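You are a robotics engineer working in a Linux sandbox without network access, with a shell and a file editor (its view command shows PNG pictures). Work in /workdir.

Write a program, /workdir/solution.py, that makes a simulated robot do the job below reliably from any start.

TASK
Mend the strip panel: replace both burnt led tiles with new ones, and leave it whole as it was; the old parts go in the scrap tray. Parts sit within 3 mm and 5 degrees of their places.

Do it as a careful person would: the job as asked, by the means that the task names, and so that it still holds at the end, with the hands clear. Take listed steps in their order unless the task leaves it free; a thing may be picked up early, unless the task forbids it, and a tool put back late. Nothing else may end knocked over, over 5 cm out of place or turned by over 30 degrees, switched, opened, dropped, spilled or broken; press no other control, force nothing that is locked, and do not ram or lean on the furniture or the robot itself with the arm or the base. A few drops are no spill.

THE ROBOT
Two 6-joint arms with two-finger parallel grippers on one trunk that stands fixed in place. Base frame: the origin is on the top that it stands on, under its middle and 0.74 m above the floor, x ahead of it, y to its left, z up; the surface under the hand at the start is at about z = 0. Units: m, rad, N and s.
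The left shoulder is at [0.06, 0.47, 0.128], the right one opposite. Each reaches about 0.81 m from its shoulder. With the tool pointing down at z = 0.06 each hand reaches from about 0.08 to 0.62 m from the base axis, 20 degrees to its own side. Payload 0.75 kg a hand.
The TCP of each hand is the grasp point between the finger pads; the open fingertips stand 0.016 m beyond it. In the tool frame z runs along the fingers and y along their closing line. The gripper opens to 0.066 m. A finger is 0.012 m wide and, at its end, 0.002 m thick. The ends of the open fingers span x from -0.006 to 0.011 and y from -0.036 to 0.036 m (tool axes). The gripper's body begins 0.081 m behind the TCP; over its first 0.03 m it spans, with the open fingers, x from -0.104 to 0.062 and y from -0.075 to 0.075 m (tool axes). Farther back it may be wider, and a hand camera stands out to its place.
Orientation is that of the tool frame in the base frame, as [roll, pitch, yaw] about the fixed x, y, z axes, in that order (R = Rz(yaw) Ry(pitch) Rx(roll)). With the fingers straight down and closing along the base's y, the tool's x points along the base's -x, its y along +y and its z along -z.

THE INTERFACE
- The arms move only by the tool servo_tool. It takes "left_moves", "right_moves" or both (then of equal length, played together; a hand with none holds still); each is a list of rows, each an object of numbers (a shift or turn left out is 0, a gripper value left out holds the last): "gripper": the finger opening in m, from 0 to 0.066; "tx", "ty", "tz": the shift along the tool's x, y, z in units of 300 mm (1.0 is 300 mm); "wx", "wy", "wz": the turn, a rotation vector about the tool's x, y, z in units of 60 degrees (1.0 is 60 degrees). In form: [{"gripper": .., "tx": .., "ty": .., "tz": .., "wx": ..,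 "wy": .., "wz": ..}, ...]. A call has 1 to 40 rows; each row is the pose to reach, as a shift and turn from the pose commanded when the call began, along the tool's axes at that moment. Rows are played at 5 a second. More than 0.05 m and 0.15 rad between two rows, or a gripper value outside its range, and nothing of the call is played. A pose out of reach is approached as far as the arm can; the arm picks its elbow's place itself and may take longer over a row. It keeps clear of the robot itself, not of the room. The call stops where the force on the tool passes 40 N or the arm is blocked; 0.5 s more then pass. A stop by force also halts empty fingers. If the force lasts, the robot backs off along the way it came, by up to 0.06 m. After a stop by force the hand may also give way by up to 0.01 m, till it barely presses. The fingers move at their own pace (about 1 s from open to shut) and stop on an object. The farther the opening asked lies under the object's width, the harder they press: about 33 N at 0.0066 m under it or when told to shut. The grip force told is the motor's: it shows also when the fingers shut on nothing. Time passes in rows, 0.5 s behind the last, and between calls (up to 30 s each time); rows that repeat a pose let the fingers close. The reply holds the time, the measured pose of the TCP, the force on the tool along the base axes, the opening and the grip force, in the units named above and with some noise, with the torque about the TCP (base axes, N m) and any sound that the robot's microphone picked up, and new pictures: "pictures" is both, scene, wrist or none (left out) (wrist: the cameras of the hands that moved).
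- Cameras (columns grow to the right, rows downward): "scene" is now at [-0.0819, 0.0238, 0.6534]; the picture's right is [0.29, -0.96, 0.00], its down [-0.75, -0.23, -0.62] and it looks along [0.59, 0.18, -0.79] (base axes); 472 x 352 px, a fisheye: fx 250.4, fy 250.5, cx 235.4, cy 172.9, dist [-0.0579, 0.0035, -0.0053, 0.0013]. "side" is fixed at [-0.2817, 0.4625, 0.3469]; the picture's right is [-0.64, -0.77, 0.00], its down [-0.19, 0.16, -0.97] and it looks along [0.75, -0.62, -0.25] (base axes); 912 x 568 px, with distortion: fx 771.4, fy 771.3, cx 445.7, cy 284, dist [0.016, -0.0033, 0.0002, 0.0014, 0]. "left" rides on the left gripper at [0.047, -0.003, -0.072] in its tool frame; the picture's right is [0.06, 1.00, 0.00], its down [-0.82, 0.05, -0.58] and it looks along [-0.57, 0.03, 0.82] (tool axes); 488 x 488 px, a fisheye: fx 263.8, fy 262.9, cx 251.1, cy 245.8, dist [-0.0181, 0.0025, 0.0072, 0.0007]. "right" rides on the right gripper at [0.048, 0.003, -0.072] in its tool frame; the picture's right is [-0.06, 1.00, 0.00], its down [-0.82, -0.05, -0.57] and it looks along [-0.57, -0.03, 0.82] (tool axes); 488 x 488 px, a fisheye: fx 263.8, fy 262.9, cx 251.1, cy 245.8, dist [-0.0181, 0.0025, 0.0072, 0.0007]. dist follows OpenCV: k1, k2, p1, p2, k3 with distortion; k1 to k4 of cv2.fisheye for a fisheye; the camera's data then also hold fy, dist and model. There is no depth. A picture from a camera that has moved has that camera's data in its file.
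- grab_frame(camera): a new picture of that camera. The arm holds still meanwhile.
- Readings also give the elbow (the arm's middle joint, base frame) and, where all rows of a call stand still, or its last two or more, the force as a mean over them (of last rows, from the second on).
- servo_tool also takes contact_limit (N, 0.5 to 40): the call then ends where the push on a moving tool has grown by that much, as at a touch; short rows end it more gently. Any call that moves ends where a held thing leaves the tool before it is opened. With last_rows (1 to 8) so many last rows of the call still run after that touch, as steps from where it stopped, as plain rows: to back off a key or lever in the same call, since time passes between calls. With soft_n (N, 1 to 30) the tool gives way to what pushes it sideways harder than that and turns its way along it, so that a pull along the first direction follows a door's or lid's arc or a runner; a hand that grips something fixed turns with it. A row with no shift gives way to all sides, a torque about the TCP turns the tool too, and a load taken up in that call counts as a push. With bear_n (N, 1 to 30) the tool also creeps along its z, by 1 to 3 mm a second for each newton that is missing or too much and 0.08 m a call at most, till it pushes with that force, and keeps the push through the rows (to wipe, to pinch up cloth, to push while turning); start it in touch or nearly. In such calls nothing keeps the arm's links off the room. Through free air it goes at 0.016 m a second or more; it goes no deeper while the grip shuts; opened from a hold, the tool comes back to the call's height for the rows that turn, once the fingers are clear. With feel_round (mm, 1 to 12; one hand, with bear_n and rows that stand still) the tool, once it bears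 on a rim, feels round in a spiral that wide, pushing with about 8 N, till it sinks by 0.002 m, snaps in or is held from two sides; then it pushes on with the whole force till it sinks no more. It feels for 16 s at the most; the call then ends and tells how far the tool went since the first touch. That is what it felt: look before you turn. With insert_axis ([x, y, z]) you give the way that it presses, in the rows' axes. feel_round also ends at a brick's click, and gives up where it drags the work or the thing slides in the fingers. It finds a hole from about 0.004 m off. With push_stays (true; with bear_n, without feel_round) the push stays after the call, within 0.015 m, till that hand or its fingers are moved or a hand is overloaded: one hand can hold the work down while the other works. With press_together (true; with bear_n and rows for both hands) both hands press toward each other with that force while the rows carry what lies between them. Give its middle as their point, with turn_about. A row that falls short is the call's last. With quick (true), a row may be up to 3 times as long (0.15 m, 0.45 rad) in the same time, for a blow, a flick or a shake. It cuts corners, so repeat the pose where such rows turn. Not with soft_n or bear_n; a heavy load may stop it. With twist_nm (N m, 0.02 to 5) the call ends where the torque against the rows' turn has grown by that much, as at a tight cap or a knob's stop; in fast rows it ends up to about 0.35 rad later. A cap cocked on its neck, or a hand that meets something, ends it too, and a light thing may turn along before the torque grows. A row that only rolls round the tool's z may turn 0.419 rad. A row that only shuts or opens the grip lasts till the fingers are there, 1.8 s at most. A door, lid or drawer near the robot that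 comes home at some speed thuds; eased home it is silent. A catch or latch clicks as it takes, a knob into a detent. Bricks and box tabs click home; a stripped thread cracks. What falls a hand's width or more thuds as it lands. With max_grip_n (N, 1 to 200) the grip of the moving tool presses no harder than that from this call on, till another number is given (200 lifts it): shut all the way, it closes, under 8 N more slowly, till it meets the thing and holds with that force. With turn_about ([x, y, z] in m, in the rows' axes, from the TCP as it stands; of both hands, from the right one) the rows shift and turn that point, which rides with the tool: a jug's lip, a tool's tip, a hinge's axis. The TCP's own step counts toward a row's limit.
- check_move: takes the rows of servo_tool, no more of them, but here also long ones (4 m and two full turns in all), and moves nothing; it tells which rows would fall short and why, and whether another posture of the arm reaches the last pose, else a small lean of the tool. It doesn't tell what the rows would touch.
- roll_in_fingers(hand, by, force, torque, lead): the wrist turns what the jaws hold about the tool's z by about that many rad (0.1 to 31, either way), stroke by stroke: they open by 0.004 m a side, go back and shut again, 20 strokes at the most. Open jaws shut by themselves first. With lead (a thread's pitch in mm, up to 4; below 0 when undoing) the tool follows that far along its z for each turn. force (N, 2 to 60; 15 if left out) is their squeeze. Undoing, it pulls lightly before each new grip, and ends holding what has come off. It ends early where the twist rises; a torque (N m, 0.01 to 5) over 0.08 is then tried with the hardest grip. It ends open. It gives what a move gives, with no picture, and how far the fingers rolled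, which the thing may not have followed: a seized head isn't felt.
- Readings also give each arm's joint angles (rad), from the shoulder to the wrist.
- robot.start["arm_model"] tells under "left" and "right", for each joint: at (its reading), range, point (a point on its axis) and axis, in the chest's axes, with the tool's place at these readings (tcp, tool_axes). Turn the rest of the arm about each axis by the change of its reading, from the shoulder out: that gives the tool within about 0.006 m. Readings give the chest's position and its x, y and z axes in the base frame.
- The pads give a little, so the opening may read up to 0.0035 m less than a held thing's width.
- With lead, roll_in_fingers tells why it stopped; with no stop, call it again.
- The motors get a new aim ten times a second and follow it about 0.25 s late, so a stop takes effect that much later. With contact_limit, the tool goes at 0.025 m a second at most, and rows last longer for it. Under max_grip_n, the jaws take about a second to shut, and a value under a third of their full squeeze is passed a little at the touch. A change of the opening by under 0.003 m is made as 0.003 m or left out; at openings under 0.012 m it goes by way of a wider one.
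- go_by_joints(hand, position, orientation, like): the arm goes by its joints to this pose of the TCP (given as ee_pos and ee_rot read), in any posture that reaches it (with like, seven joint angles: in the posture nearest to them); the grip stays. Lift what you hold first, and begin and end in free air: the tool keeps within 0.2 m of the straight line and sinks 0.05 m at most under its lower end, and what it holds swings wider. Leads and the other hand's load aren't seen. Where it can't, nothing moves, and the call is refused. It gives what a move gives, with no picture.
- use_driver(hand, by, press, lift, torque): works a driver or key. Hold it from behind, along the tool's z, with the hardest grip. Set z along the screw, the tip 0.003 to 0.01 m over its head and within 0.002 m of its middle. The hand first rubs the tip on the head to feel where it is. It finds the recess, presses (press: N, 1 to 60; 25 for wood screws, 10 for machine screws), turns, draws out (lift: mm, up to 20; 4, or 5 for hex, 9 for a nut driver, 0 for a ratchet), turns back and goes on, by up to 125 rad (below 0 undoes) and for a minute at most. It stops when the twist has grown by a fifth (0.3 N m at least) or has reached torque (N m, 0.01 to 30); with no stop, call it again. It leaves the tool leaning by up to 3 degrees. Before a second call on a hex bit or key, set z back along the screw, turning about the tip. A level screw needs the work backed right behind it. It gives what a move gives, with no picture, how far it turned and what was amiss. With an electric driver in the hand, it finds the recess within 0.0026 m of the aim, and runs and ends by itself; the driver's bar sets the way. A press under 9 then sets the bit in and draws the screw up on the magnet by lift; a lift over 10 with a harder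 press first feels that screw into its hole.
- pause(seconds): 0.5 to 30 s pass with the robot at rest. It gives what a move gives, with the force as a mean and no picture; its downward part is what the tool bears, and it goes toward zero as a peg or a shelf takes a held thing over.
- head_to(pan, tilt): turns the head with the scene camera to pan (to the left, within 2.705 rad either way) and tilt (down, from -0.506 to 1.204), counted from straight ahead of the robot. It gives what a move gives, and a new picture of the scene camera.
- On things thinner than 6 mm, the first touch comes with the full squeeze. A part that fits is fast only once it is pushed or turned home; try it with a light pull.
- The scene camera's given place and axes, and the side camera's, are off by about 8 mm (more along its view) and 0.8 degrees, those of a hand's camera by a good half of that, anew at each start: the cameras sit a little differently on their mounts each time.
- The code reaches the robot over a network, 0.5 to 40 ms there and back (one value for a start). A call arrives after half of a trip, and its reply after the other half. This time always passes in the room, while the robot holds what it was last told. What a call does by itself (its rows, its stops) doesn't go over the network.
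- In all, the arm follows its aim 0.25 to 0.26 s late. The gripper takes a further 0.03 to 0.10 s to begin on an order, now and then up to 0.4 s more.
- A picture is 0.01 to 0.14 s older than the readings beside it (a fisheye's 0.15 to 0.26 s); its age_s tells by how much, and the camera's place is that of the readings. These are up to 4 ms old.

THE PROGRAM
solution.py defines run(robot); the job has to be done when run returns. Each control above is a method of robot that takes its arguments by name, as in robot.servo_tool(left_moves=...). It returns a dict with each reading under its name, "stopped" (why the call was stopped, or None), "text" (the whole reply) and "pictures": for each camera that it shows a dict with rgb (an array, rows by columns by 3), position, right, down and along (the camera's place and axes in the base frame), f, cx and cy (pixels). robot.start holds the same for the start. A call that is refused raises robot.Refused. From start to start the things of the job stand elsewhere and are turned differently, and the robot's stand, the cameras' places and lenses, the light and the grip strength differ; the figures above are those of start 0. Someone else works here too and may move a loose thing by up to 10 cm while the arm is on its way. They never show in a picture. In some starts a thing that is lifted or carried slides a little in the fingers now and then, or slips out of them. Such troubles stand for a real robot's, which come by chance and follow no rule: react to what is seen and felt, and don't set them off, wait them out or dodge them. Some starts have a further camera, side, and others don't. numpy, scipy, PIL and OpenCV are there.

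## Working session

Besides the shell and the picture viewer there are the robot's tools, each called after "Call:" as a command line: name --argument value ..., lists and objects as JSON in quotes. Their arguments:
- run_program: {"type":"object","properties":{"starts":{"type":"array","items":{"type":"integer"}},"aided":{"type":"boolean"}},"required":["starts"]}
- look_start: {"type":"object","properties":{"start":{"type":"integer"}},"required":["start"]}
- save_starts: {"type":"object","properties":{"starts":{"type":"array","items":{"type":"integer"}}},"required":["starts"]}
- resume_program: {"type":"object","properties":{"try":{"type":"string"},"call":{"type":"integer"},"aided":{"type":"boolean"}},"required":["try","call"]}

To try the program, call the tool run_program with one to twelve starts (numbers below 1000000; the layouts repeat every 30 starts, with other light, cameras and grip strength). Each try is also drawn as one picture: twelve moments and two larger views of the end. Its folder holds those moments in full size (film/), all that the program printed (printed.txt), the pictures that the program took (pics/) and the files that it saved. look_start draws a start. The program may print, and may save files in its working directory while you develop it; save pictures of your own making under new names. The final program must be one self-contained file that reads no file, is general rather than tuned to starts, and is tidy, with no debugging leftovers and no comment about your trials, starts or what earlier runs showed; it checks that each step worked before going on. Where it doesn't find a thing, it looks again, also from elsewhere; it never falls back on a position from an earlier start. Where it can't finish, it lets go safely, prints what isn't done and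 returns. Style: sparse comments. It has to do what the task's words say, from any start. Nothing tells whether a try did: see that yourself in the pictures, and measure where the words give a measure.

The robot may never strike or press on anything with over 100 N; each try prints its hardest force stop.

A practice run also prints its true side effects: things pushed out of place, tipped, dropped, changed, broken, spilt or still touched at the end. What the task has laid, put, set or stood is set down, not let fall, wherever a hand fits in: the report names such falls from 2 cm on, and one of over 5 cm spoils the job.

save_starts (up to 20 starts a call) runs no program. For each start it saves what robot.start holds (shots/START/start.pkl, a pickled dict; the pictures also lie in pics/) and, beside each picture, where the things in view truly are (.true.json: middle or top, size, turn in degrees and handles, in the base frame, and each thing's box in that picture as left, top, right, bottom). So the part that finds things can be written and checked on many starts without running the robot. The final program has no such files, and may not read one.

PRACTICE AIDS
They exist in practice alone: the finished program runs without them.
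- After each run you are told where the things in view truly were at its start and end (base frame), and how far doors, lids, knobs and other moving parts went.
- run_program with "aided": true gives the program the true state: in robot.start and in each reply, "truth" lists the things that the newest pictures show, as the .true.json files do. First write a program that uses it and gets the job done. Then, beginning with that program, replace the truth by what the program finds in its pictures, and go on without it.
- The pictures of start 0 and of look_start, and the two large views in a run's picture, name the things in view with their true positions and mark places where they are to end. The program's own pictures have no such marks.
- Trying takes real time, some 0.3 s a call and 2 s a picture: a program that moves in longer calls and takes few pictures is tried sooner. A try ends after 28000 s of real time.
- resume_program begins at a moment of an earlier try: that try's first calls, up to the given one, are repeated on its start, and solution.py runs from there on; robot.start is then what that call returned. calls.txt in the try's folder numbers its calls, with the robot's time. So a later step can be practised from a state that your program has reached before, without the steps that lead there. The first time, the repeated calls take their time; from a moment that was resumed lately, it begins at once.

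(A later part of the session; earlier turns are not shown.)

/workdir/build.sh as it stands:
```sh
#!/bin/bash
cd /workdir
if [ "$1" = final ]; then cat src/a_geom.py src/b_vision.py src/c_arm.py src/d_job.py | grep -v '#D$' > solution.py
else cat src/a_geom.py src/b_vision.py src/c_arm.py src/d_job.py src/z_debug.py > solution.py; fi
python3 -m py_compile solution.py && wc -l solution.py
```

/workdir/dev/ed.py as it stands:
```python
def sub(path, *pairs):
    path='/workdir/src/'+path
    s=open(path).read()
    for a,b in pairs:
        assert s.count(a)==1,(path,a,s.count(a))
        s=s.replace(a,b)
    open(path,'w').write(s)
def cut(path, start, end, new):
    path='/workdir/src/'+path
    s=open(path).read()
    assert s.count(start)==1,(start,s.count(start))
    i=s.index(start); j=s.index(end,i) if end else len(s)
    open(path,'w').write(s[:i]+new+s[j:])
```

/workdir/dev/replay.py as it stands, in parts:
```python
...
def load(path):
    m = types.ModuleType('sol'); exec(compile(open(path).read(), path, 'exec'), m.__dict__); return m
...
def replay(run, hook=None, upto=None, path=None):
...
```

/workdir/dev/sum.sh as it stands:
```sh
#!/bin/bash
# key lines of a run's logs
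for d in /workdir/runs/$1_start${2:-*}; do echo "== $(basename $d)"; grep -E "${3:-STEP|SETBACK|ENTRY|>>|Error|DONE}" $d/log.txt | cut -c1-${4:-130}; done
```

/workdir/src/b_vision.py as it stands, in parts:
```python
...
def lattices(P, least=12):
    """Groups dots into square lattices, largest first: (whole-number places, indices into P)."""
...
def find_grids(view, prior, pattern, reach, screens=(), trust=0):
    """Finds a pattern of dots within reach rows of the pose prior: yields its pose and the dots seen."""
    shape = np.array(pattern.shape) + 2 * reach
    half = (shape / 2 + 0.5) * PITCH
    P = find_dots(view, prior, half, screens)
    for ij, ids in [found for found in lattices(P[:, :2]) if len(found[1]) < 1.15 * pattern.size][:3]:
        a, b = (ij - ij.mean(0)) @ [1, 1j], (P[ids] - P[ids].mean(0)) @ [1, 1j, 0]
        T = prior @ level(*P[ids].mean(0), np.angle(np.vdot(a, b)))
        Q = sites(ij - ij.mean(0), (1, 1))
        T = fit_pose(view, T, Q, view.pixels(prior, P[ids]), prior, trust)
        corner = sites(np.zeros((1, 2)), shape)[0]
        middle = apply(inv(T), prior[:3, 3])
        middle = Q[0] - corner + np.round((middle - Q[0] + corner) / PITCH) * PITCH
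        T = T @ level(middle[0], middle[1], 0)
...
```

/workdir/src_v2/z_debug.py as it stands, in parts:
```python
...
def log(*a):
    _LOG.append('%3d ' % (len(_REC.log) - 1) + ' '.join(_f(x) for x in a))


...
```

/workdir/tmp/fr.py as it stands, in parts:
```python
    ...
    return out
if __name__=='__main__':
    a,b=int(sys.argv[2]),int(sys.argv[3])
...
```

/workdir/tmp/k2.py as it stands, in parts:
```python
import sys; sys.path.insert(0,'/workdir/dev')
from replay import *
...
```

Call:
run_program --starts '[90,91,98,99,100,103,107,109,111,115,116,119]'

```text
start 90: the program ran to its end; ended at 497 s after 486 calls; force stops 0; side effects: none; picture: runs/019_start90/film.png
truly, at the start (base frame, m): led tile middle [0.31, 0.086, 0.044], turned -90.0 degrees; led tile middle [0.439, -0.013, 0.008], turned -6.0 degrees; led tile middle [0.31, 0.009, 0.044], turned -90.0 degrees; led tile middle [0.31, -0.029, 0.044], turned -90.0 degrees; led tile middle [0.31, -0.068, 0.044], turned -90.0 degrees; led tile middle [0.158, 0.007, 0.008], turned -18.0 degrees; louvred mask middle [0.31, 0.048, 0.046], turned -90.0 degrees; louvred mask middle [0.31, -0.068, 0.046], turned -90.0 degrees; burnt led tile middle [0.31, 0.048, 0.044], turned -90.0 degrees; burnt led tile middle [0.31, -0.106, 0.044], turned -90.0 degrees; scrap tray inside top [0.33, -0.285, 0.004], turned -90.0 degrees; scrap tray middle [0.33, -0.285, 0.013], turned -90.0 degrees; leaflet middle [0.623, 0.054, 0.133], turned -85.0 degrees; blue driver middle [0.36, 0.475, 0.01], turned -89.0 degrees; short green bar middle [0.265, 0.475, 0.009], turned -2.0 degrees
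truly, at the end (base frame, m): led tile middle [0.31, 0.086, 0.044], turned -90.0 degrees; led tile middle [0.31, 0.048, 0.044], turned -90.0 degrees; led tile middle [0.31, 0.009, 0.044], turned -90.0 degrees; led tile middle [0.31, -0.029, 0.044], turned -90.0 degrees; led tile middle [0.31, -0.068, 0.044], turned -90.0 degrees; led tile middle [0.31, -0.106, 0.044], turned 90.0 degrees; louvred mask middle [0.31, 0.048, 0.046], turned -90.0 degrees; louvred mask middle [0.31, -0.068, 0.046], turned -90.0 degrees; burnt led tile middle [0.329, -0.314, 0.012], turned -90.0 degrees; burnt led tile middle [0.328, -0.258, 0.012], turned -90.0 degrees; scrap tray inside top [0.33, -0.285, 0.004], turned -90.0 degrees; blue driver middle [0.36, 0.475, 0.01], turned -89.0 degrees; long green bar middle [0.362, 0.525, 0.009], turned -88.0 degrees; short green bar middle [0.265, 0.475, 0.009], turned -2.0 degrees; long green bar middle [0.265, 0.525, 0.009], turned -94.0 degrees; long green bar middle [0.362, 0.575, 0.009], turned -91.0 degrees
DONE ['359 fit the plug is crosswise to its socket'] real 1516 s

start 91: the program ran to its end; ended at 606 s after 559 calls; force stops 0; side effects: none; picture: runs/019_start91/film.png
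truly, at the start (base frame, m): led tile middle [0.31, 0.086, 0.044], turned -90.0 degrees; led tile middle [0.278, 0.251, 0.008], turned 147.0 degrees; led tile middle [0.31, 0.009, 0.044], turned -90.0 degrees; led tile middle [0.31, -0.029, 0.044], turned -90.0 degrees; led tile middle [0.31, -0.068, 0.044], turned -90.0 degrees; led tile middle [0.412, 0.014, 0.008], turned 42.0 degrees; louvred mask middle [0.31, 0.048, 0.046], turned -90.0 degrees; louvred mask middle [0.31, -0.068, 0.046], turned -90.0 degrees; burnt led tile middle [0.31, 0.048, 0.044], turned -90.0 degrees; burnt led tile middle [0.31, -0.106, 0.044], turned -90.0 degrees; scrap tray inside top [0.33, -0.285, 0.004], turned -90.0 degrees; leaflet middle [0.565, 0.124, 0.133], turned -87.0 degrees; scrap tray middle [0.33, -0.285, 0.013], turned -90.0 degrees; blue driver middle [0.36, 0.475, 0.01], turned -89.0 degrees
truly, at the end (base frame, m): led tile middle [0.31, 0.086, 0.044], turned -90.0 degrees; led tile middle [0.31, -0.106, 0.044], turned -89.0 degrees; led tile middle [0.31, 0.009, 0.044], turned -90.0 degrees; led tile middle [0.31, -0.029, 0.044], turned -90.0 degrees; led tile middle [0.31, -0.068, 0.044], turned -90.0 degrees; led tile middle [0.31, 0.048, 0.044], turned 90.0 degrees; louvred mask middle [0.31, 0.048, 0.046], turned -90.0 degrees; louvred mask middle [0.31, -0.068, 0.046], turned -90.0 degrees; burnt led tile middle [0.328, -0.315, 0.012], turned -89.0 degrees; burnt led tile middle [0.329, -0.256, 0.012], turned -90.0 degrees; scrap tray inside top [0.331, -0.284, 0.004], turned -90.0 degrees; blue driver middle [0.36, 0.475, 0.01], turned -89.0 degrees; long green bar middle [0.362, 0.525, 0.009], turned -88.0 degrees; short green bar middle [0.265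, 0.475, 0.009], turned -2.0 degrees; long green bar middle [0.265, 0.525, 0.009], turned -93.0 degrees; long green bar middle [0.362, 0.575, 0.009], turned -91.0 degrees
DONE ['151 fit the part is gone', '172 fit the part in the fingers cannot be made out', '212 fit the part in the fingers cannot be made out', '249 fit the part in the fingers cannot be made out'] real 1787 s

start 98: the program ran to its end; ended at 519 s after 501 calls; force stops 0; side effects: none; picture: runs/019_start98/film.png
truly, at the start (base frame, m): led tile middle [0.26, 0.036, 0.044], turned -90.0 degrees; led tile middle [0.361, 0.199, 0.008], turned 48.0 degrees; led tile middle [0.26, -0.041, 0.044], turned -90.0 degrees; led tile middle [0.26, -0.079, 0.044], turned -90.0 degrees; led tile middle [0.26, -0.118, 0.044], turned -90.0 degrees; led tile middle [0.114, -0.022, 0.008], turned 145.0 degrees; louvred mask middle [0.26, -0.002, 0.046], turned -90.0 degrees; louvred mask middle [0.26, -0.118, 0.046], turned -90.0 degrees; burnt led tile middle [0.26, -0.002, 0.044], turned -90.0 degrees; burnt led tile middle [0.26, -0.156, 0.044], turned -90.0 degrees; scrap tray inside top [0.28, -0.335, 0.004], turned -90.0 degrees; leaflet middle [0.547, -0.106, 0.133], turned -87.0 degrees; scrap tray middle [0.28, -0.335, 0.013], turned -90.0 degrees
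truly, at the end (base frame, m): led tile middle [0.26, 0.036, 0.044], turned -90.0 degrees; led tile middle [0.26, -0.002, 0.044], turned 90.0 degrees; led tile middle [0.26, -0.041, 0.044], turned -90.0 degrees; led tile middle [0.26, -0.079, 0.044], turned -90.0 degrees; led tile middle [0.26, -0.118, 0.044], turned -90.0 degrees; led tile middle [0.26, -0.156, 0.044], turned -90.0 degrees; louvred mask middle [0.26, -0.002, 0.046], turned -90.0 degrees; louvred mask middle [0.26, -0.118, 0.046], turned -90.0 degrees; burnt led tile middle [0.277, -0.364, 0.012], turned 90.0 degrees; burnt led tile middle [0.28, -0.309, 0.012], turned -90.0 degrees; scrap tray inside top [0.28, -0.335, 0.004], turned -90.0 degrees; long green bar middle [0.312, 0.475, 0.009], turned -88.0 degrees; blue driver middle [0.31, 0.425, 0.01], turned -89.0 degrees; black visor middle [0.395, 0.535, 0.021], turned -88.0 degrees; long green bar middle [0.312, 0.525, 0.009], turned -91.0 degrees; short green bar middle [0.312, 0.575, 0.009], turned 2.0 degrees
DONE ['345 fit the plug is crosswise to its socket', '380 fit the part in the fingers cannot be made out'] real 1553 s

start 99: the program ran to its end; ended at 593 s after 564 calls; force stops 0; side effects: none; picture: runs/019_start99/film.png
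truly, at the start (base frame, m): led tile middle [0.31, 0.086, 0.044], turned -90.0 degrees; led tile middle [0.391, 0.181, 0.008], turned -139.0 degrees; led tile middle [0.31, 0.009, 0.044], turned -90.0 degrees; led tile middle [0.31, -0.029, 0.044], turned -90.0 degrees; led tile middle [0.31, -0.068, 0.044], turned -90.0 degrees; led tile middle [0.475, 0.17, 0.008], turned 9.0 degrees; louvred mask middle [0.31, 0.048, 0.046], turned -90.0 degrees; louvred mask middle [0.31, -0.068, 0.046], turned -90.0 degrees; burnt led tile middle [0.31, 0.048, 0.044], turned -90.0 degrees; burnt led tile middle [0.31, -0.106, 0.044], turned -90.0 degrees; scrap tray inside top [0.33, -0.285, 0.004], turned -90.0 degrees; scrap tray middle [0.33, -0.285, 0.013], turned -90.0 degrees; leaflet middle [0.577, -0.125, 0.133], turned -81.0 degrees
truly, at the end (base frame, m): led tile middle [0.31, 0.086, 0.044], turned -90.0 degrees; led tile middle [0.31, -0.106, 0.044], turned -90.0 degrees; led tile middle [0.31, 0.009, 0.044], turned -90.0 degrees; led tile middle [0.31, -0.029, 0.044], turned -90.0 degrees; led tile middle [0.31, -0.068, 0.044], turned -90.0 degrees; led tile middle [0.31, 0.048, 0.044], turned -90.0 degrees; louvred mask middle [0.31, 0.048, 0.046], turned -90.0 degrees; louvred mask middle [0.31, -0.068, 0.046], turned -90.0 degrees; burnt led tile middle [0.331, -0.316, 0.012], turned -90.0 degrees; burnt led tile middle [0.331, -0.257, 0.012], turned -90.0 degrees; scrap tray inside top [0.331, -0.284, 0.004], turned -90.0 degrees; blue driver middle [0.36, 0.475, 0.01], turned -89.0 degrees; long green bar middle [0.362, 0.525, 0.009], turned -88.0 degrees; short green bar middle [0.265, 0.475, 0.009], turned -2.0 degrees; long green bar middle [0.265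, 0.525, 0.009], turned -94.0 degrees; long green bar middle [0.362, 0.575, 0.009], turned -91.0 degrees
DONE ['189 fit the plug is crosswise to its socket', '450 fit the plug is crosswise to its socket'] real 1808 s

start 100: the program ran to its end; ended at 603 s after 561 calls; force stops 0; side effects: none; picture: runs/019_start100/film.png
truly, at the start (base frame, m): led tile middle [0.31, 0.036, 0.044], turned -90.0 degrees; led tile middle [0.227, 0.172, 0.008], turned 70.0 degrees; led tile middle [0.31, -0.041, 0.044], turned -90.0 degrees; led tile middle [0.31, -0.079, 0.044], turned -90.0 degrees; led tile middle [0.31, -0.118, 0.044], turned -90.0 degrees; led tile middle [0.22, 0.012, 0.008], turned -134.0 degrees; louvred mask middle [0.31, -0.002, 0.046], turned -90.0 degrees; louvred mask middle [0.31, -0.118, 0.046], turned -90.0 degrees; burnt led tile middle [0.31, -0.002, 0.044], turned -90.0 degrees; burnt led tile middle [0.31, -0.156, 0.044], turned -90.0 degrees; scrap tray inside top [0.33, -0.335, 0.004], turned -90.0 degrees; leaflet middle [0.515, 0.033, 0.133], turned -98.0 degrees; scrap tray middle [0.33, -0.335, 0.013], turned -90.0 degrees; blue driver middle [0.36, 0.425, 0.01], turned -89.0 degrees; short green bar middle [0.265, 0.425, 0.009], turned -2.0 degrees
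truly, at the end (base frame, m): led tile middle [0.31, 0.036, 0.044], turned -90.0 degrees; led tile middle [0.31, -0.002, 0.044], turned 90.0 degrees; led tile middle [0.31, -0.041, 0.044], turned -90.0 degrees; led tile middle [0.31, -0.079, 0.044], turned -90.0 degrees; led tile middle [0.31, -0.118, 0.044], turned -90.0 degrees; led tile middle [0.31, -0.156, 0.044], turned 90.0 degrees; louvred mask middle [0.31, -0.002, 0.046], turned -90.0 degrees; louvred mask middle [0.31, -0.118, 0.046], turned -90.0 degrees; burnt led tile middle [0.327, -0.364, 0.012], turned -90.0 degrees; burnt led tile middle [0.33, -0.306, 0.012], turned -90.0 degrees; scrap tray inside top [0.33, -0.335, 0.004], turned -90.0 degrees; long green bar middle [0.362, 0.475, 0.009], turned -88.0 degrees; blue driver middle [0.36, 0.425, 0.01], turned -89.0 degrees; long green bar middle [0.362, 0.525, 0.009], turned -91.0 degrees; long green bar middle [0.265, 0.475, 0.009], turned -94.0 degrees; short green bar middle [0.265, 0.425, 0.009], turned -2.0 degrees
DONE ['160 fit the plug is crosswise to its socket'] real 1707 s

start 103: the program ran to its end; ended at 538 s after 513 calls; force stops 0; side effects: none; picture: runs/019_start103/film.png
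truly, at the start (base frame, m): led tile middle [0.26, 0.086, 0.044], turned -90.0 degrees; led tile middle [0.418, 0.165, 0.008], turned -168.0 degrees; led tile middle [0.26, 0.009, 0.044], turned -90.0 degrees; led tile middle [0.26, -0.029, 0.044], turned -90.0 degrees; led tile middle [0.26, -0.068, 0.044], turned -90.0 degrees; led tile middle [0.159, 0.029, 0.008], turned -34.0 degrees; louvred mask middle [0.26, 0.048, 0.046], turned -90.0 degrees; louvred mask middle [0.26, -0.068, 0.046], turned -90.0 degrees; burnt led tile middle [0.26, 0.048, 0.044], turned -90.0 degrees; burnt led tile middle [0.26, -0.106, 0.044], turned -90.0 degrees; scrap tray inside top [0.28, -0.285, 0.004], turned -90.0 degrees; scrap tray middle [0.28, -0.285, 0.013], turned -90.0 degrees; leaflet middle [0.537, -0.106, 0.133], turned -100.0 degrees
truly, at the end (base frame, m): led tile middle [0.26, 0.086, 0.044], turned -90.0 degrees; led tile middle [0.26, 0.048, 0.044], turned -90.0 degrees; led tile middle [0.26, 0.009, 0.044], turned -90.0 degrees; led tile middle [0.26, -0.029, 0.044], turned -90.0 degrees; led tile middle [0.26, -0.068, 0.044], turned -90.0 degrees; led tile middle [0.26, -0.106, 0.044], turned 90.0 degrees; louvred mask middle [0.26, 0.048, 0.046], turned -90.0 degrees; louvred mask middle [0.26, -0.068, 0.046], turned -90.0 degrees; burnt led tile middle [0.279, -0.314, 0.012], turned -89.0 degrees; burnt led tile middle [0.28, -0.257, 0.012], turned -90.0 degrees; scrap tray inside top [0.28, -0.285, 0.004], turned -90.0 degrees; blue driver middle [0.31, 0.475, 0.01], turned -89.0 degrees; long green bar middle [0.312, 0.525, 0.009], turned -88.0 degrees; long green bar middle [0.312, 0.575, 0.009], turned -91.0 degrees; black visor middle [0.395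, 0.585, 0.021], turned -88.0 degrees; short green bar middle [0.215, 0.475, 0.009], turned -2.0 degrees
DONE ['327 fit the part in the fingers cannot be made out', '393 fit the plug is crosswise to its socket'] real 1637 s

start 107: the program ran to its end; ended at 758 s after 720 calls; force stops 0; side effects: none; picture: runs/019_start107/film.png
truly, at the start (base frame, m): led tile middle [0.26, 0.036, 0.044], turned -90.0 degrees; led tile middle [0.261, 0.271, 0.008], turned 0.0 degrees; led tile middle [0.26, -0.041, 0.044], turned -90.0 degrees; led tile middle [0.26, -0.079, 0.044], turned -90.0 degrees; led tile middle [0.26, -0.118, 0.044], turned -90.0 degrees; led tile middle [0.322, 0.118, 0.008], turned 74.0 degrees; louvred mask middle [0.26, -0.002, 0.046], turned -90.0 degrees; louvred mask middle [0.26, -0.118, 0.046], turned -90.0 degrees; burnt led tile middle [0.26, -0.002, 0.044], turned -90.0 degrees; burnt led tile middle [0.26, -0.156, 0.044], turned -90.0 degrees; scrap tray inside top [0.28, -0.335, 0.004], turned -90.0 degrees; leaflet middle [0.507, -0.153, 0.133], turned -89.0 degrees; scrap tray middle [0.28, -0.335, 0.013], turned -90.0 degrees
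truly, at the end (base frame, m): led tile middle [0.26, 0.036, 0.044], turned -90.0 degrees; led tile middle [0.26, -0.002, 0.044], turned 90.0 degrees; led tile middle [0.26, -0.041, 0.044], turned -90.0 degrees; led tile middle [0.26, -0.079, 0.044], turned -90.0 degrees; led tile middle [0.26, -0.118, 0.044], turned -90.0 degrees; led tile middle [0.26, -0.156, 0.044], turned -90.0 degrees; louvred mask middle [0.26, -0.002, 0.046], turned -90.0 degrees; louvred mask middle [0.26, -0.118, 0.046], turned -90.0 degrees; burnt led tile middle [0.276, -0.365, 0.012], turned -90.0 degrees; burnt led tile middle [0.277, -0.306, 0.012], turned -90.0 degrees; scrap tray inside top [0.28, -0.335, 0.004], turned -90.0 degrees; long green bar middle [0.312, 0.475, 0.009], turned -88.0 degrees; blue driver middle [0.31, 0.425, 0.01], turned -89.0 degrees; long green bar middle [0.312, 0.525, 0.009], turned -91.0 degrees; black visor middle [0.395, 0.535, 0.021], turned -88.0 degrees; short green bar middle [0.312, 0.575, 0.009], turned 2.0 degrees
DONE ['191 fit the plug is crosswise to its socket', '253 fit the plug is crosswise to its socket', '316 fit the plug is crosswise to its socket', '572 fit the plug is crosswise to its socket', '606 fit the part in the fingers cannot be made out'] real 2192 s

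start 109: the program ran to its end; ended at 521 s after 490 calls; force stops 0; side effects: none; picture: runs/019_start109/film.png
truly, at the start (base frame, m): led tile middle [0.26, 0.086, 0.044], turned -90.0 degrees; led tile middle [0.386, 0.151, 0.008], turned -34.0 degrees; led tile middle [0.26, 0.009, 0.044], turned -90.0 degrees; led tile middle [0.26, -0.029, 0.044], turned -90.0 degrees; led tile middle [0.26, -0.068, 0.044], turned -90.0 degrees; led tile middle [0.185, 0.22, 0.008], turned 8.0 degrees; louvred mask middle [0.26, 0.048, 0.046], turned -90.0 degrees; louvred mask middle [0.26, -0.068, 0.046], turned -90.0 degrees; burnt led tile middle [0.26, 0.048, 0.044], turned -90.0 degrees; burnt led tile middle [0.26, -0.106, 0.044], turned -90.0 degrees; scrap tray inside top [0.28, -0.285, 0.004], turned -90.0 degrees; scrap tray middle [0.28, -0.285, 0.013], turned -90.0 degrees; leaflet middle [0.553, 0.022, 0.133], turned -94.0 degrees
truly, at the end (base frame, m): led tile middle [0.26, 0.086, 0.044], turned -90.0 degrees; led tile middle [0.26, 0.048, 0.044], turned -90.0 degrees; led tile middle [0.26, 0.009, 0.044], turned -90.0 degrees; led tile middle [0.26, -0.029, 0.044], turned -90.0 degrees; led tile middle [0.26, -0.068, 0.044], turned -90.0 degrees; led tile middle [0.26, -0.106, 0.044], turned 90.0 degrees; louvred mask middle [0.26, 0.048, 0.046], turned -90.0 degrees; louvred mask middle [0.26, -0.068, 0.046], turned -90.0 degrees; burnt led tile middle [0.279, -0.315, 0.012], turned -89.0 degrees; burnt led tile middle [0.28, -0.256, 0.012], turned -90.0 degrees; scrap tray inside top [0.28, -0.285, 0.004], turned -90.0 degrees; blue driver middle [0.31, 0.475, 0.01], turned -89.0 degrees; long green bar middle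 [0.312, 0.525, 0.009], turned -88.0 degrees; short green bar middle [0.215, 0.475, 0.009], turned -2.0 degrees; long green bar middle [0.312, 0.575, 0.009], turned -91.0 degrees; black visor middle [0.395, 0.585, 0.021], turned -88.0 degrees
DONE ['364 fit the plug is crosswise to its socket'] real 1523 s

start 111: the program ran to its end; ended at 499 s after 489 calls; force stops 0; side effects: none; picture: runs/019_start111/film.png
truly, at the start (base frame, m): led tile middle [0.31, 0.086, 0.044], turned -90.0 degrees; led tile middle [0.22, 0.193, 0.008], turned -128.0 degrees; led tile middle [0.31, 0.009, 0.044], turned -90.0 degrees; led tile middle [0.31, -0.029, 0.044], turned -90.0 degrees; led tile middle [0.31, -0.068, 0.044], turned -90.0 degrees; led tile middle [0.187, 0.034, 0.008], turned -178.0 degrees; louvred mask middle [0.31, 0.048, 0.046], turned -90.0 degrees; louvred mask middle [0.31, -0.068, 0.046], turned -90.0 degrees; burnt led tile middle [0.31, 0.048, 0.044], turned -90.0 degrees; burnt led tile middle [0.31, -0.106, 0.044], turned -90.0 degrees; scrap tray inside top [0.33, -0.285, 0.004], turned -90.0 degrees; leaflet middle [0.529, -0.116, 0.133], turned -81.0 degrees; scrap tray middle [0.33, -0.285, 0.013], turned -90.0 degrees; blue driver middle [0.36, 0.475, 0.01], turned -89.0 degrees; short green bar middle [0.265, 0.475, 0.009], turned -2.0 degrees
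truly, at the end (base frame, m): led tile middle [0.31, 0.086, 0.044], turned -90.0 degrees; led tile middle [0.31, 0.048, 0.044], turned -90.0 degrees; led tile middle [0.31, 0.009, 0.044], turned -90.0 degrees; led tile middle [0.31, -0.029, 0.044], turned -90.0 degrees; led tile middle [0.31, -0.068, 0.044], turned -90.0 degrees; led tile middle [0.31, -0.106, 0.044], turned 90.0 degrees; louvred mask middle [0.31, 0.048, 0.046], turned -90.0 degrees; louvred mask middle [0.31, -0.068, 0.046], turned -90.0 degrees; burnt led tile middle [0.33, -0.314, 0.012], turned -90.0 degrees; burnt led tile middle [0.329, -0.259, 0.012], turned -90.0 degrees; scrap tray inside top [0.33, -0.285, 0.004], turned -90.0 degrees; blue driver middle [0.36, 0.475, 0.01], turned -89.0 degrees; long green bar middle [0.362, 0.525, 0.009], turned -88.0 degrees; short green bar middle [0.265, 0.475, 0.009], turned -2.0 degrees; long green bar middle [0.362, 0.575, 0.009], turned -91.0 degrees; long green bar middle [0.265, 0.525, 0.009], turned -94.0 degrees
DONE ['356 fit the plug is crosswise to its socket'] real 1542 s

start 115: the program ran to its end; ended at 506 s after 463 calls; force stops 0; side effects: none; picture: runs/019_start115/film.png
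truly, at the start (base frame, m): led tile middle [0.31, 0.086, 0.044], turned -90.0 degrees; led tile middle [0.457, 0.025, 0.008], turned -28.0 degrees; led tile middle [0.31, 0.009, 0.044], turned -90.0 degrees; led tile middle [0.31, -0.029, 0.044], turned -90.0 degrees; led tile middle [0.31, -0.068, 0.044], turned -90.0 degrees; led tile middle [0.413, -0.05, 0.008], turned 110.0 degrees; louvred mask middle [0.31, 0.048, 0.046], turned -90.0 degrees; louvred mask middle [0.31, -0.068, 0.046], turned -90.0 degrees; burnt led tile middle [0.31, 0.048, 0.044], turned -90.0 degrees; burnt led tile middle [0.31, -0.106, 0.044], turned -90.0 degrees; scrap tray inside top [0.33, -0.285, 0.004], turned -90.0 degrees; scrap tray middle [0.33, -0.285, 0.013], turned -90.0 degrees; leaflet middle [0.608, 0.127, 0.133], turned -88.0 degrees
truly, at the end (base frame, m): led tile middle [0.31, 0.086, 0.044], turned -90.0 degrees; led tile middle [0.31, 0.048, 0.044], turned -90.0 degrees; led tile middle [0.31, 0.009, 0.044], turned -90.0 degrees; led tile middle [0.31, -0.029, 0.044], turned -90.0 degrees; led tile middle [0.31, -0.068, 0.044], turned -90.0 degrees; led tile middle [0.31, -0.106, 0.044], turned 90.0 degrees; louvred mask middle [0.31, 0.048, 0.046], turned -90.0 degrees; louvred mask middle [0.31, -0.068, 0.046], turned -90.0 degrees; burnt led tile middle [0.328, -0.314, 0.012], turned -90.0 degrees; burnt led tile middle [0.33, -0.256, 0.012], turned -90.0 degrees; scrap tray inside top [0.33, -0.285, 0.004], turned -90.0 degrees; blue driver middle [0.36, 0.475, 0.01], turned -89.0 degrees; long green bar middle [0.362, 0.525, 0.009], turned -88.0 degrees; short green bar middle [0.265, 0.475, 0.009], turned -2.0 degrees; long green bar middle [0.265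, 0.525, 0.009], turned -93.0 degrees; long green bar middle [0.362, 0.575, 0.009], turned -91.0 degrees
DONE ['152 fit the plug is crosswise to its socket'] real 1515 s

start 116: the program ran to its end; ended at 655 s after 599 calls; force stops 0; side effects: none; picture: runs/019_start116/film.png
truly, at the start (base frame, m): led tile middle [0.31, 0.086, 0.044], turned -90.0 degrees; led tile middle [0.097, 0.077, 0.008], turned 131.0 degrees; led tile middle [0.31, 0.009, 0.044], turned -90.0 degrees; led tile middle [0.31, -0.029, 0.044], turned -90.0 degrees; led tile middle [0.31, -0.068, 0.044], turned -90.0 degrees; led tile middle [0.466, -0.039, 0.008], turned -111.0 degrees; louvred mask middle [0.31, 0.048, 0.046], turned -90.0 degrees; louvred mask middle [0.31, -0.068, 0.046], turned -90.0 degrees; burnt led tile middle [0.31, 0.048, 0.044], turned -90.0 degrees; burnt led tile middle [0.31, -0.106, 0.044], turned -90.0 degrees; scrap tray inside top [0.33, -0.285, 0.004], turned -90.0 degrees; scrap tray middle [0.33, -0.285, 0.013], turned -90.0 degrees; leaflet middle [0.627, 0.106, 0.133], turned -88.0 degrees; blue driver middle [0.36, 0.475, 0.01], turned -89.0 degrees; short green bar middle [0.265, 0.475, 0.009], turned -2.0 degrees
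truly, at the end (base frame, m): led tile middle [0.31, 0.086, 0.044], turned -90.0 degrees; led tile middle [0.31, -0.106, 0.044], turned -90.0 degrees; led tile middle [0.31, 0.009, 0.044], turned -90.0 degrees; led tile middle [0.31, -0.029, 0.044], turned -90.0 degrees; led tile middle [0.31, -0.068, 0.044], turned -90.0 degrees; led tile middle [0.31, 0.048, 0.044], turned 90.0 degrees; louvred mask middle [0.31, 0.048, 0.046], turned -90.0 degrees; louvred mask middle [0.31, -0.068, 0.046], turned -90.0 degrees; burnt led tile middle [0.328, -0.315, 0.012], turned -90.0 degrees; burnt led tile middle [0.329, -0.257, 0.012], turned -90.0 degrees; scrap tray inside top [0.33, -0.285, 0.004], turned -90.0 degrees; blue driver middle [0.36, 0.475, 0.01], turned -89.0 degrees; short green bar middle [0.265, 0.475, 0.009], turned -2.0 degrees; long green bar middle [0.362, 0.525, 0.009], turned -88.0 degrees; long green bar middle [0.265, 0.525, 0.009], turned -94.0 degrees; long green bar middle [0.362, 0.575, 0.009], turned -91.0 degrees
DONE ['357 fit the plug is crosswise to its socket', '382 fit the part is gone', '443 fit the plug is crosswise to its socket', '481 fit the part in the fingers cannot be made out'] real 1863 s

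start 119: the program ran to its end; ended at 528 s after 493 calls; force stops 0; side effects: none; picture: runs/019_start119/film.png
truly, at the start (base frame, m): led tile middle [0.31, 0.086, 0.044], turned -90.0 degrees; led tile middle [0.237, 0.007, 0.008], turned 37.0 degrees; led tile middle [0.31, 0.009, 0.044], turned -90.0 degrees; led tile middle [0.31, -0.029, 0.044], turned -90.0 degrees; led tile middle [0.31, -0.068, 0.044], turned -90.0 degrees; led tile middle [0.4, 0.124, 0.008], turned -100.0 degrees; louvred mask middle [0.31, 0.048, 0.046], turned -90.0 degrees; louvred mask middle [0.31, -0.068, 0.046], turned -90.0 degrees; burnt led tile middle [0.31, 0.048, 0.044], turned -90.0 degrees; burnt led tile middle [0.31, -0.106, 0.044], turned -90.0 degrees; scrap tray inside top [0.33, -0.285, 0.004], turned -90.0 degrees; scrap tray middle [0.33, -0.285, 0.013], turned -90.0 degrees; leaflet middle [0.609, -0.112, 0.133], turned -95.0 degrees; blue driver middle [0.36, 0.475, 0.01], turned -89.0 degrees; short green bar middle [0.265, 0.475, 0.009], turned -2.0 degrees
truly, at the end (base frame, m): led tile middle [0.31, 0.086, 0.044], turned -90.0 degrees; led tile middle [0.31, -0.106, 0.044], turned -90.0 degrees; led tile middle [0.31, 0.009, 0.044], turned -90.0 degrees; led tile middle [0.31, -0.029, 0.044], turned -90.0 degrees; led tile middle [0.31, -0.068, 0.044], turned -90.0 degrees; led tile middle [0.31, 0.048, 0.044], turned -90.0 degrees; louvred mask middle [0.31, 0.048, 0.046], turned -90.0 degrees; louvred mask middle [0.31, -0.068, 0.046], turned -90.0 degrees; burnt led tile middle [0.33, -0.314, 0.012], turned -90.0 degrees; burnt led tile middle [0.33, -0.258, 0.012], turned -90.0 degrees; scrap tray inside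 top [0.331, -0.284, 0.004], turned -90.0 degrees; blue driver middle [0.36, 0.475, 0.01], turned -89.0 degrees; long green bar middle [0.362, 0.525, 0.009], turned -88.0 degrees; short green bar middle [0.265, 0.475, 0.009], turned -2.0 degrees; long green bar middle [0.362, 0.575, 0.009], turned -91.0 degrees; long green bar middle [0.265, 0.525, 0.009], turned -94.0 degrees
DONE ['339 fit the plug is crosswise to its socket', '375 fit the part in the fingers cannot be made out'] real 1631 s
```

```bash
cd /workdir && for s in 91 98 103 107 116 119; do echo "== $s"; grep -E -B4 "cannot be made out|is gone" runs/019_start$s/log.txt | grep -v "  dn" | cut -c1-150; done; grep -h ">>" runs/019_start*/log.txt | cut -c5- | sed -E 's/[0-9.]+/N/g' | sort | uniq -c
```

```text
== 91
135 lower [0.4 -0.7 -0.5|0.2 -0.3 0.1] 2 [-1.1 1.6 11.7]
144 plan 1.135 0.078 right left
148 spy tile 64 0.000 [-0.3 2.4 0.6|-0.6 0.3 0.3]
148 plan 1.228 0.008 right left
151 SETBACK fit the part is gone
--
168 seize 0.036
172 SETBACK fit the part in the fingers cannot be made out
--
208 seize 0.036
212 SETBACK fit the part in the fingers cannot be made out
--
245 seize 0.036
249 SETBACK fit the part in the fingers cannot be made out
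== 98
376 seize 0.037
380 SETBACK fit the part in the fingers cannot be made out
== 103
323 seize 0.037
327 SETBACK fit the part in the fingers cannot be made out
== 107
602 seize 0.036
606 SETBACK fit the part in the fingers cannot be made out
== 116
375 plan 1.467 0.002 left right
379 spy tile 64 0.000 [-0.6 -1.9 0.1|-0.0 0.2 0.4]
379 plan 1.508 0.001 left right
382 spy tile 32 32.000 [56.8 -6.4 0.1|-0.1 -0.4 -6.9]
382 SETBACK fit the part is gone
--
477 seize 0.036
481 SETBACK fit the part in the fingers cannot be made out
== 119
371 seize 0.037
375 SETBACK fit the part in the fingers cannot be made out
     49    >> heard: pop
     49    >> heard: snap
```

```bash
cd /workdir && cat dev/pics.py dev/replay.py; dev/sum.sh 019 107 "STEP|SETBACK|ENTRY|touch|wiggle|>>|gauge|press" 140 | sed -n 1,90p
```

```text
import sys,pickle,cv2,numpy as np
# usage: pics.py run cols scale call...   (pictures of these calls, or the next call that has one)
L=pickle.load(open('/workdir/runs/%s/log.pkl'%sys.argv[1],'rb')); cols=int(sys.argv[2]); sc=float(sys.argv[3]); ims=[]
for n in map(int,sys.argv[4:]):
    while not L[n][2].get('pictures'): n+=1
    a=np.asarray(list(L[n][2]['pictures'].values())[0]['rgb'])[...,::-1]
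    a=cv2.copyMakeBorder(a,0,488-a.shape[0],0,488-a.shape[1],0)
    a=cv2.resize(a,None,fx=sc,fy=sc,interpolation=cv2.INTER_AREA if sc<1 else cv2.INTER_CUBIC); cv2.putText(a,str(n),(3,14),0,0.5,(0,255,255),1); ims.append(a)
while len(ims)%cols: ims.append(0*ims[0])
cv2.imwrite('/workdir/tmp/a.png',np.vstack([np.hstack(ims[i:i+cols]) for i in range(0,len(ims),cols)]))
"""replay(run, hook): runs a try's own solution.py (or another) against its recorded replies."""
import pickle, types, sys, os
class Out(BaseException): pass
def load(path):
    m = types.ModuleType('sol'); exec(compile(open(path).read(), path, 'exec'), m.__dict__); return m
class Tape:
    class Refused(Exception): pass
    def __init__(s, log, upto=None):
        s.old = log[:upto]; s.start = log[0][2]; s.log = [log[0]]
    def __getattr__(s, n):
        def g(**k):
            if len(s.log) >= len(s.old): raise Out()
            e = s.old[len(s.log)]; s.log.append(e)
            assert e[0] == n, (len(s.log) - 1, n, e[0])
            return e[2]
        return g
def replay(run, hook=None, upto=None, path=None):
    m = load(path or '/workdir/runs/%s/solution.py' % run)
    tape = Tape(pickle.load(open('/workdir/runs/%s/log.pkl' % run, 'rb')), upto)
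    m._REC = tape
    if hook: hook(m, tape)
    try: m._run(tape)
    except Out: pass
    return m, tape
== 019_start107
 20 STEP take off mask 1
 40    >> heard: pop
 45 gauge 150 [0.2 0.2 -0.2|0.6 0.0 -0.1] 666666666666666666666888
 62 STEP scrap tile 1
 80    >> heard: pop
 90 gauge 54 [0.6 -0.1 -0.3|0.4 -0.1 0.0] 84667788
107 STEP fit a new tile 1
130 gauge 63 [0.4 0.4 0.2|-0.1 0.0 -0.0] 88788888
166 gauge 64 [1.1 0.3 0.3|-0.0 -0.0 -0.1] 88888888
182   touch [0.6 -0.7 5.4|0.0 0.1 0.0] [-0.4 -0.6 8.4]
183   wiggle -0.105 [-0.6 -0.5 7.6]
184   wiggle 0.091 [-0.2 -0.6 11.3]
184 ENTRY True [1.0 -0.3 5.5|0.3 -0.3 0.0] [-0.2 -0.6 11.3]
191 SETBACK fit the plug is crosswise to its socket
194 gauge 64 [0.1 0.1 -1.9|-0.5 1.0 0.0] 88888888
225 gauge 63 [0.4 0.0 -0.4|0.0 0.0 0.0] 88888788
244   touch [0.6 0.2 5.6|0.6 -0.3 -0.2] [0.5 1.6 11.5]
245   wiggle -0.005 [-0.2 -0.6 9.8]
246   wiggle 0.002 [0.4 0.5 10.6]
246 ENTRY True [0.7 0.2 5.6|0.7 -0.1 -0.6] [0.4 0.5 10.6]
253 SETBACK fit the plug is crosswise to its socket
256 gauge 64 [0.1 -0.2 -5.0|0.1 0.5 0.1] 88888888
291 gauge 64 [0.1 -0.6 -0.2|-0.4 0.1 0.1] 88888888
307   touch [0.7 -0.3 5.9|0.6 0.0 -0.1] [-0.6 -0.8 10.4]
308   wiggle -0.217 [1.2 -0.9 10.5]
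309   wiggle -0.412 [0.2 -0.9 5.6]
309 ENTRY True [2.4 -0.2 5.5|1.1 -0.2 0.0] [0.2 -0.9 5.6]
316 SETBACK fit the plug is crosswise to its socket
319 gauge 64 [-0.0 0.0 0.1|-0.4 -0.1 -0.0] 88888888
351 gauge 59 [-0.4 -0.5 0.4|-0.4 -0.1 -0.0] 38888888
365   touch [0.4 0.0 10.0|0.3 -0.2 0.0] [-0.4 0.7 8.5]
366   wiggle -3.392 [0.7 -1.7 1.2]
367   touch [2.9 -4.0 5.9|-0.2 -0.1 -0.2] [0.1 -3.3 8.7]
368   wiggle -0.001 [-0.9 -5.6 8.0]
369   wiggle -2.997 [-0.3 -4.2 1.8]
370 ENTRY True [0.8 -4.6 1.4|-0.3 0.7 -0.1] [-1.2 -6.1 4.0]
371   press 6 0.914 [-0.9 -4.8 14.9]
372   press 10 0.895 [0.5 -4.4 14.9]
373   press 14 0.795 [1.0 -3.7 19.2]
374   press 18 0.695 [0.5 -4.4 22.5]
375    >> heard: snap
375   press 22 -0.111 [-0.9 -4.7 25.4]
380 STEP put back mask 1
400 gauge 150 [0.0 2.3 -1.4|-0.0 0.2 -1.0] 666666666667666666666887
421   touch [0.7 0.6 2.4|-0.2 0.2 -0.2] [2.0 2.0 9.2]
421 ENTRY False [0.7 0.6 2.4|-0.2 0.2 -0.2] [2.0 2.0 9.2]
422   press 6 2.265 [4.4 4.9 13.1]
423   press 10 2.063 [3.0 3.5 17.2]
424   press 14 2.066 [2.0 4.9 20.9]
425    >> heard: snap
425   press 18 1.165 [3.5 4.9 20.5]
433 STEP take off mask 2
454    >> heard: pop
459 gauge 166 [0.2 -0.2 0.1|-1.3 -0.2 -0.2] 888776777777777777766676
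474 STEP scrap tile 5
493    >> heard: pop
502 gauge 53 [0.2 -0.3 0.1|0.3 -0.0 -0.0] 88775558
519 STEP fit a new tile 5
541 gauge 62 [0.6 0.3 0.0|-0.3 -0.1 0.2] 78788888
561   touch [0.6 0.3 6.0|-0.5 -0.5 0.2] [0.7 0.9 11.0]
562   wiggle -0.312 [-0.1 3.9 5.2]
563   wiggle -0.300 [0.7 -0.4 6.9]
563 ENTRY True [1.8 -0.4 5.7|-0.8 -1.0 -0.1] [0.7 -0.4 6.9]
572 SETBACK fit the plug is crosswise to its socket
575 gauge 61 [-0.0 -0.0 0.1|-0.1 0.2 -0.0] 67888888
606 SETBACK fit the part in the fingers cannot be made out
609 gauge 58 [-0.1 0.4 0.3|0.4 0.3 0.1] 47888887
641 gauge 63 [-2.2 0.3 -0.2|-0.0 -0.0 -0.2] 88888887
663 ENTRY True [0.3 0.7 1.0|-0.9 0.4 0.5] [0.6 0.5 3.2]
664   press 6 0.597 [1.7 -3.2 12.2]
665   press 10 0.475 [1.6 -3.4 16.3]
666   press 14 0.162 [1.1 -2.7 17.5]
667    >> heard: snap
667   press 18 -0.439 [2.5 -5.0 21.2]
671 STEP put back mask 2
692 gauge 162 [0.2 -0.1 -1.0|-0.0 0.1 0.1] 887777777777776666666776
700   touch [0.6 -1.2 20.4|-0.0 -0.0 -0.3] [2.4 -2.1 7.1]
701   wiggle -2.670 [0.4 -1.7 0.8]
709   touch [0.5 -0.4 2.5|0.1 0.1 -0.0] [1.4 -1.4 6.9]
709 ENTRY False [0.5 -0.4 2.5|0.1 0.1 -0.0] [1.4 -1.4 6.9]
710   press 6 2.200 [0.1 -0.4 12.1]
711   press 10 1.800 [1.2 -1.5 14.5]
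712   press 14 1.599 [2.0 -0.2 18.4]
713   press 18 1.299 [1.9 -3.4 24.7]
714    >> heard: snap
714   press 22 0.713 [2.7 -4.0 25.2]
```

```bash
cd /workdir && python3 - <<'E'
import pickle,cv2,numpy as np
ims=[]
for s,n in ((91,172),(91,212),(98,380),(103,327),(107,606),(116,481),(119,375),(91,151)):
    L=pickle.load(open('runs/019_start%d/log.pkl'%s,'rb'))
    a=np.asarray(list(L[n][2]['pictures'].values())[0]['rgb'])[...,::-1].copy()
    cv2.putText(a,'%d %d'%(s,n),(3,14),0,0.5,(0,255,255),1); ims.append(a)
cv2.imwrite('tmp/a.png',np.vstack([np.hstack(ims[:4]),np.hstack(ims[4:])]))
E
```

```text
(no output)
```

View /workdir/tmp/a.png

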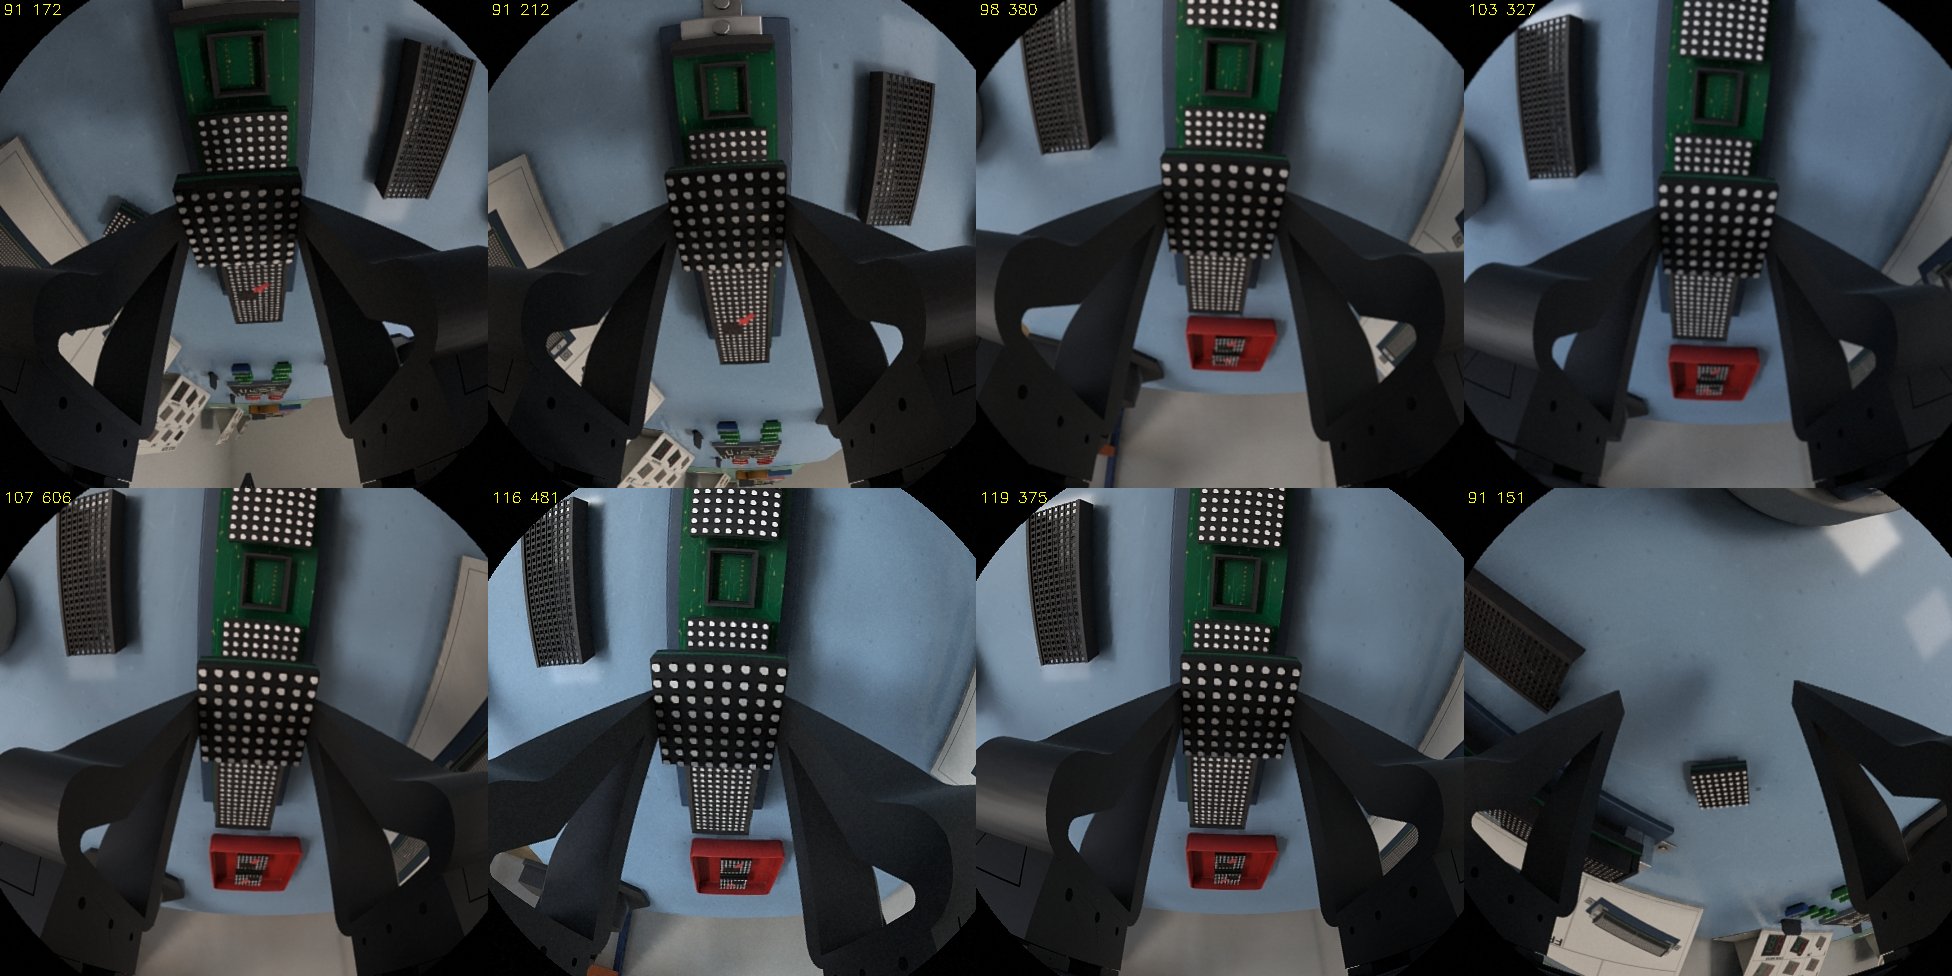

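```bash
cd /workdir && python3 - <<'E'
import sys; sys.path.insert(0,'dev')
from ed import *
sub('b_vision.py', ("[found for found in lattices(P[:, :2]) if len(found[1]) < 1.15 * pattern.size][:3]", "sorted(lattices(P[:, :2]), key=lambda found: abs(len(found[1]) - pattern.size))[:3]"))
E
./build.sh
cat > dev/grab.py <<'E'
import sys,pickle,glob,os; sys.path.insert(0,'/workdir/dev')
from replay import *
import numpy as np
def grab(run):
    out=[]
    def hook(m,tape):
        f=m.find_grids
        def g(view,prior,pattern,reach,screens=(),trust=0):
            who=sys._getframe(1).f_code.co_name
            r=list(f(view,prior,pattern,reach,screens,trust))
            out.append(dict(run=run,call=len(tape.log)-1,who=who,view=dict(view.__dict__),prior=prior.copy(),pattern=pattern.copy(),reach=reach,screens=screens,trust=trust,res=r))
            return iter(r)
        m.find_grids=g
    try: replay(run,hook)
    except AssertionError as e: print(run,'diverged',e)
    return out
if __name__=='__main__':
    for d in sorted(glob.glob('/workdir/runs/%s_start*'%sys.argv[1])):
        r=os.path.basename(d); o=grab(r); pickle.dump(o,open('/workdir/tmp/grids_%s.pkl'%r,'wb')); print(r,len(o),flush=True)
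E
time python3 dev/grab.py 019
```

```text
1192 solution.py
019_start100 38
019_start103 42
019_start107 63
019_start109 38
019_start111 39
019_start115 38
019_start116 52
019_start119 42
019_start90 39
019_start91 50
019_start98 42
019_start99 47
real	2m35.285s
user	2m33.273s
sys	0m0.973s
```

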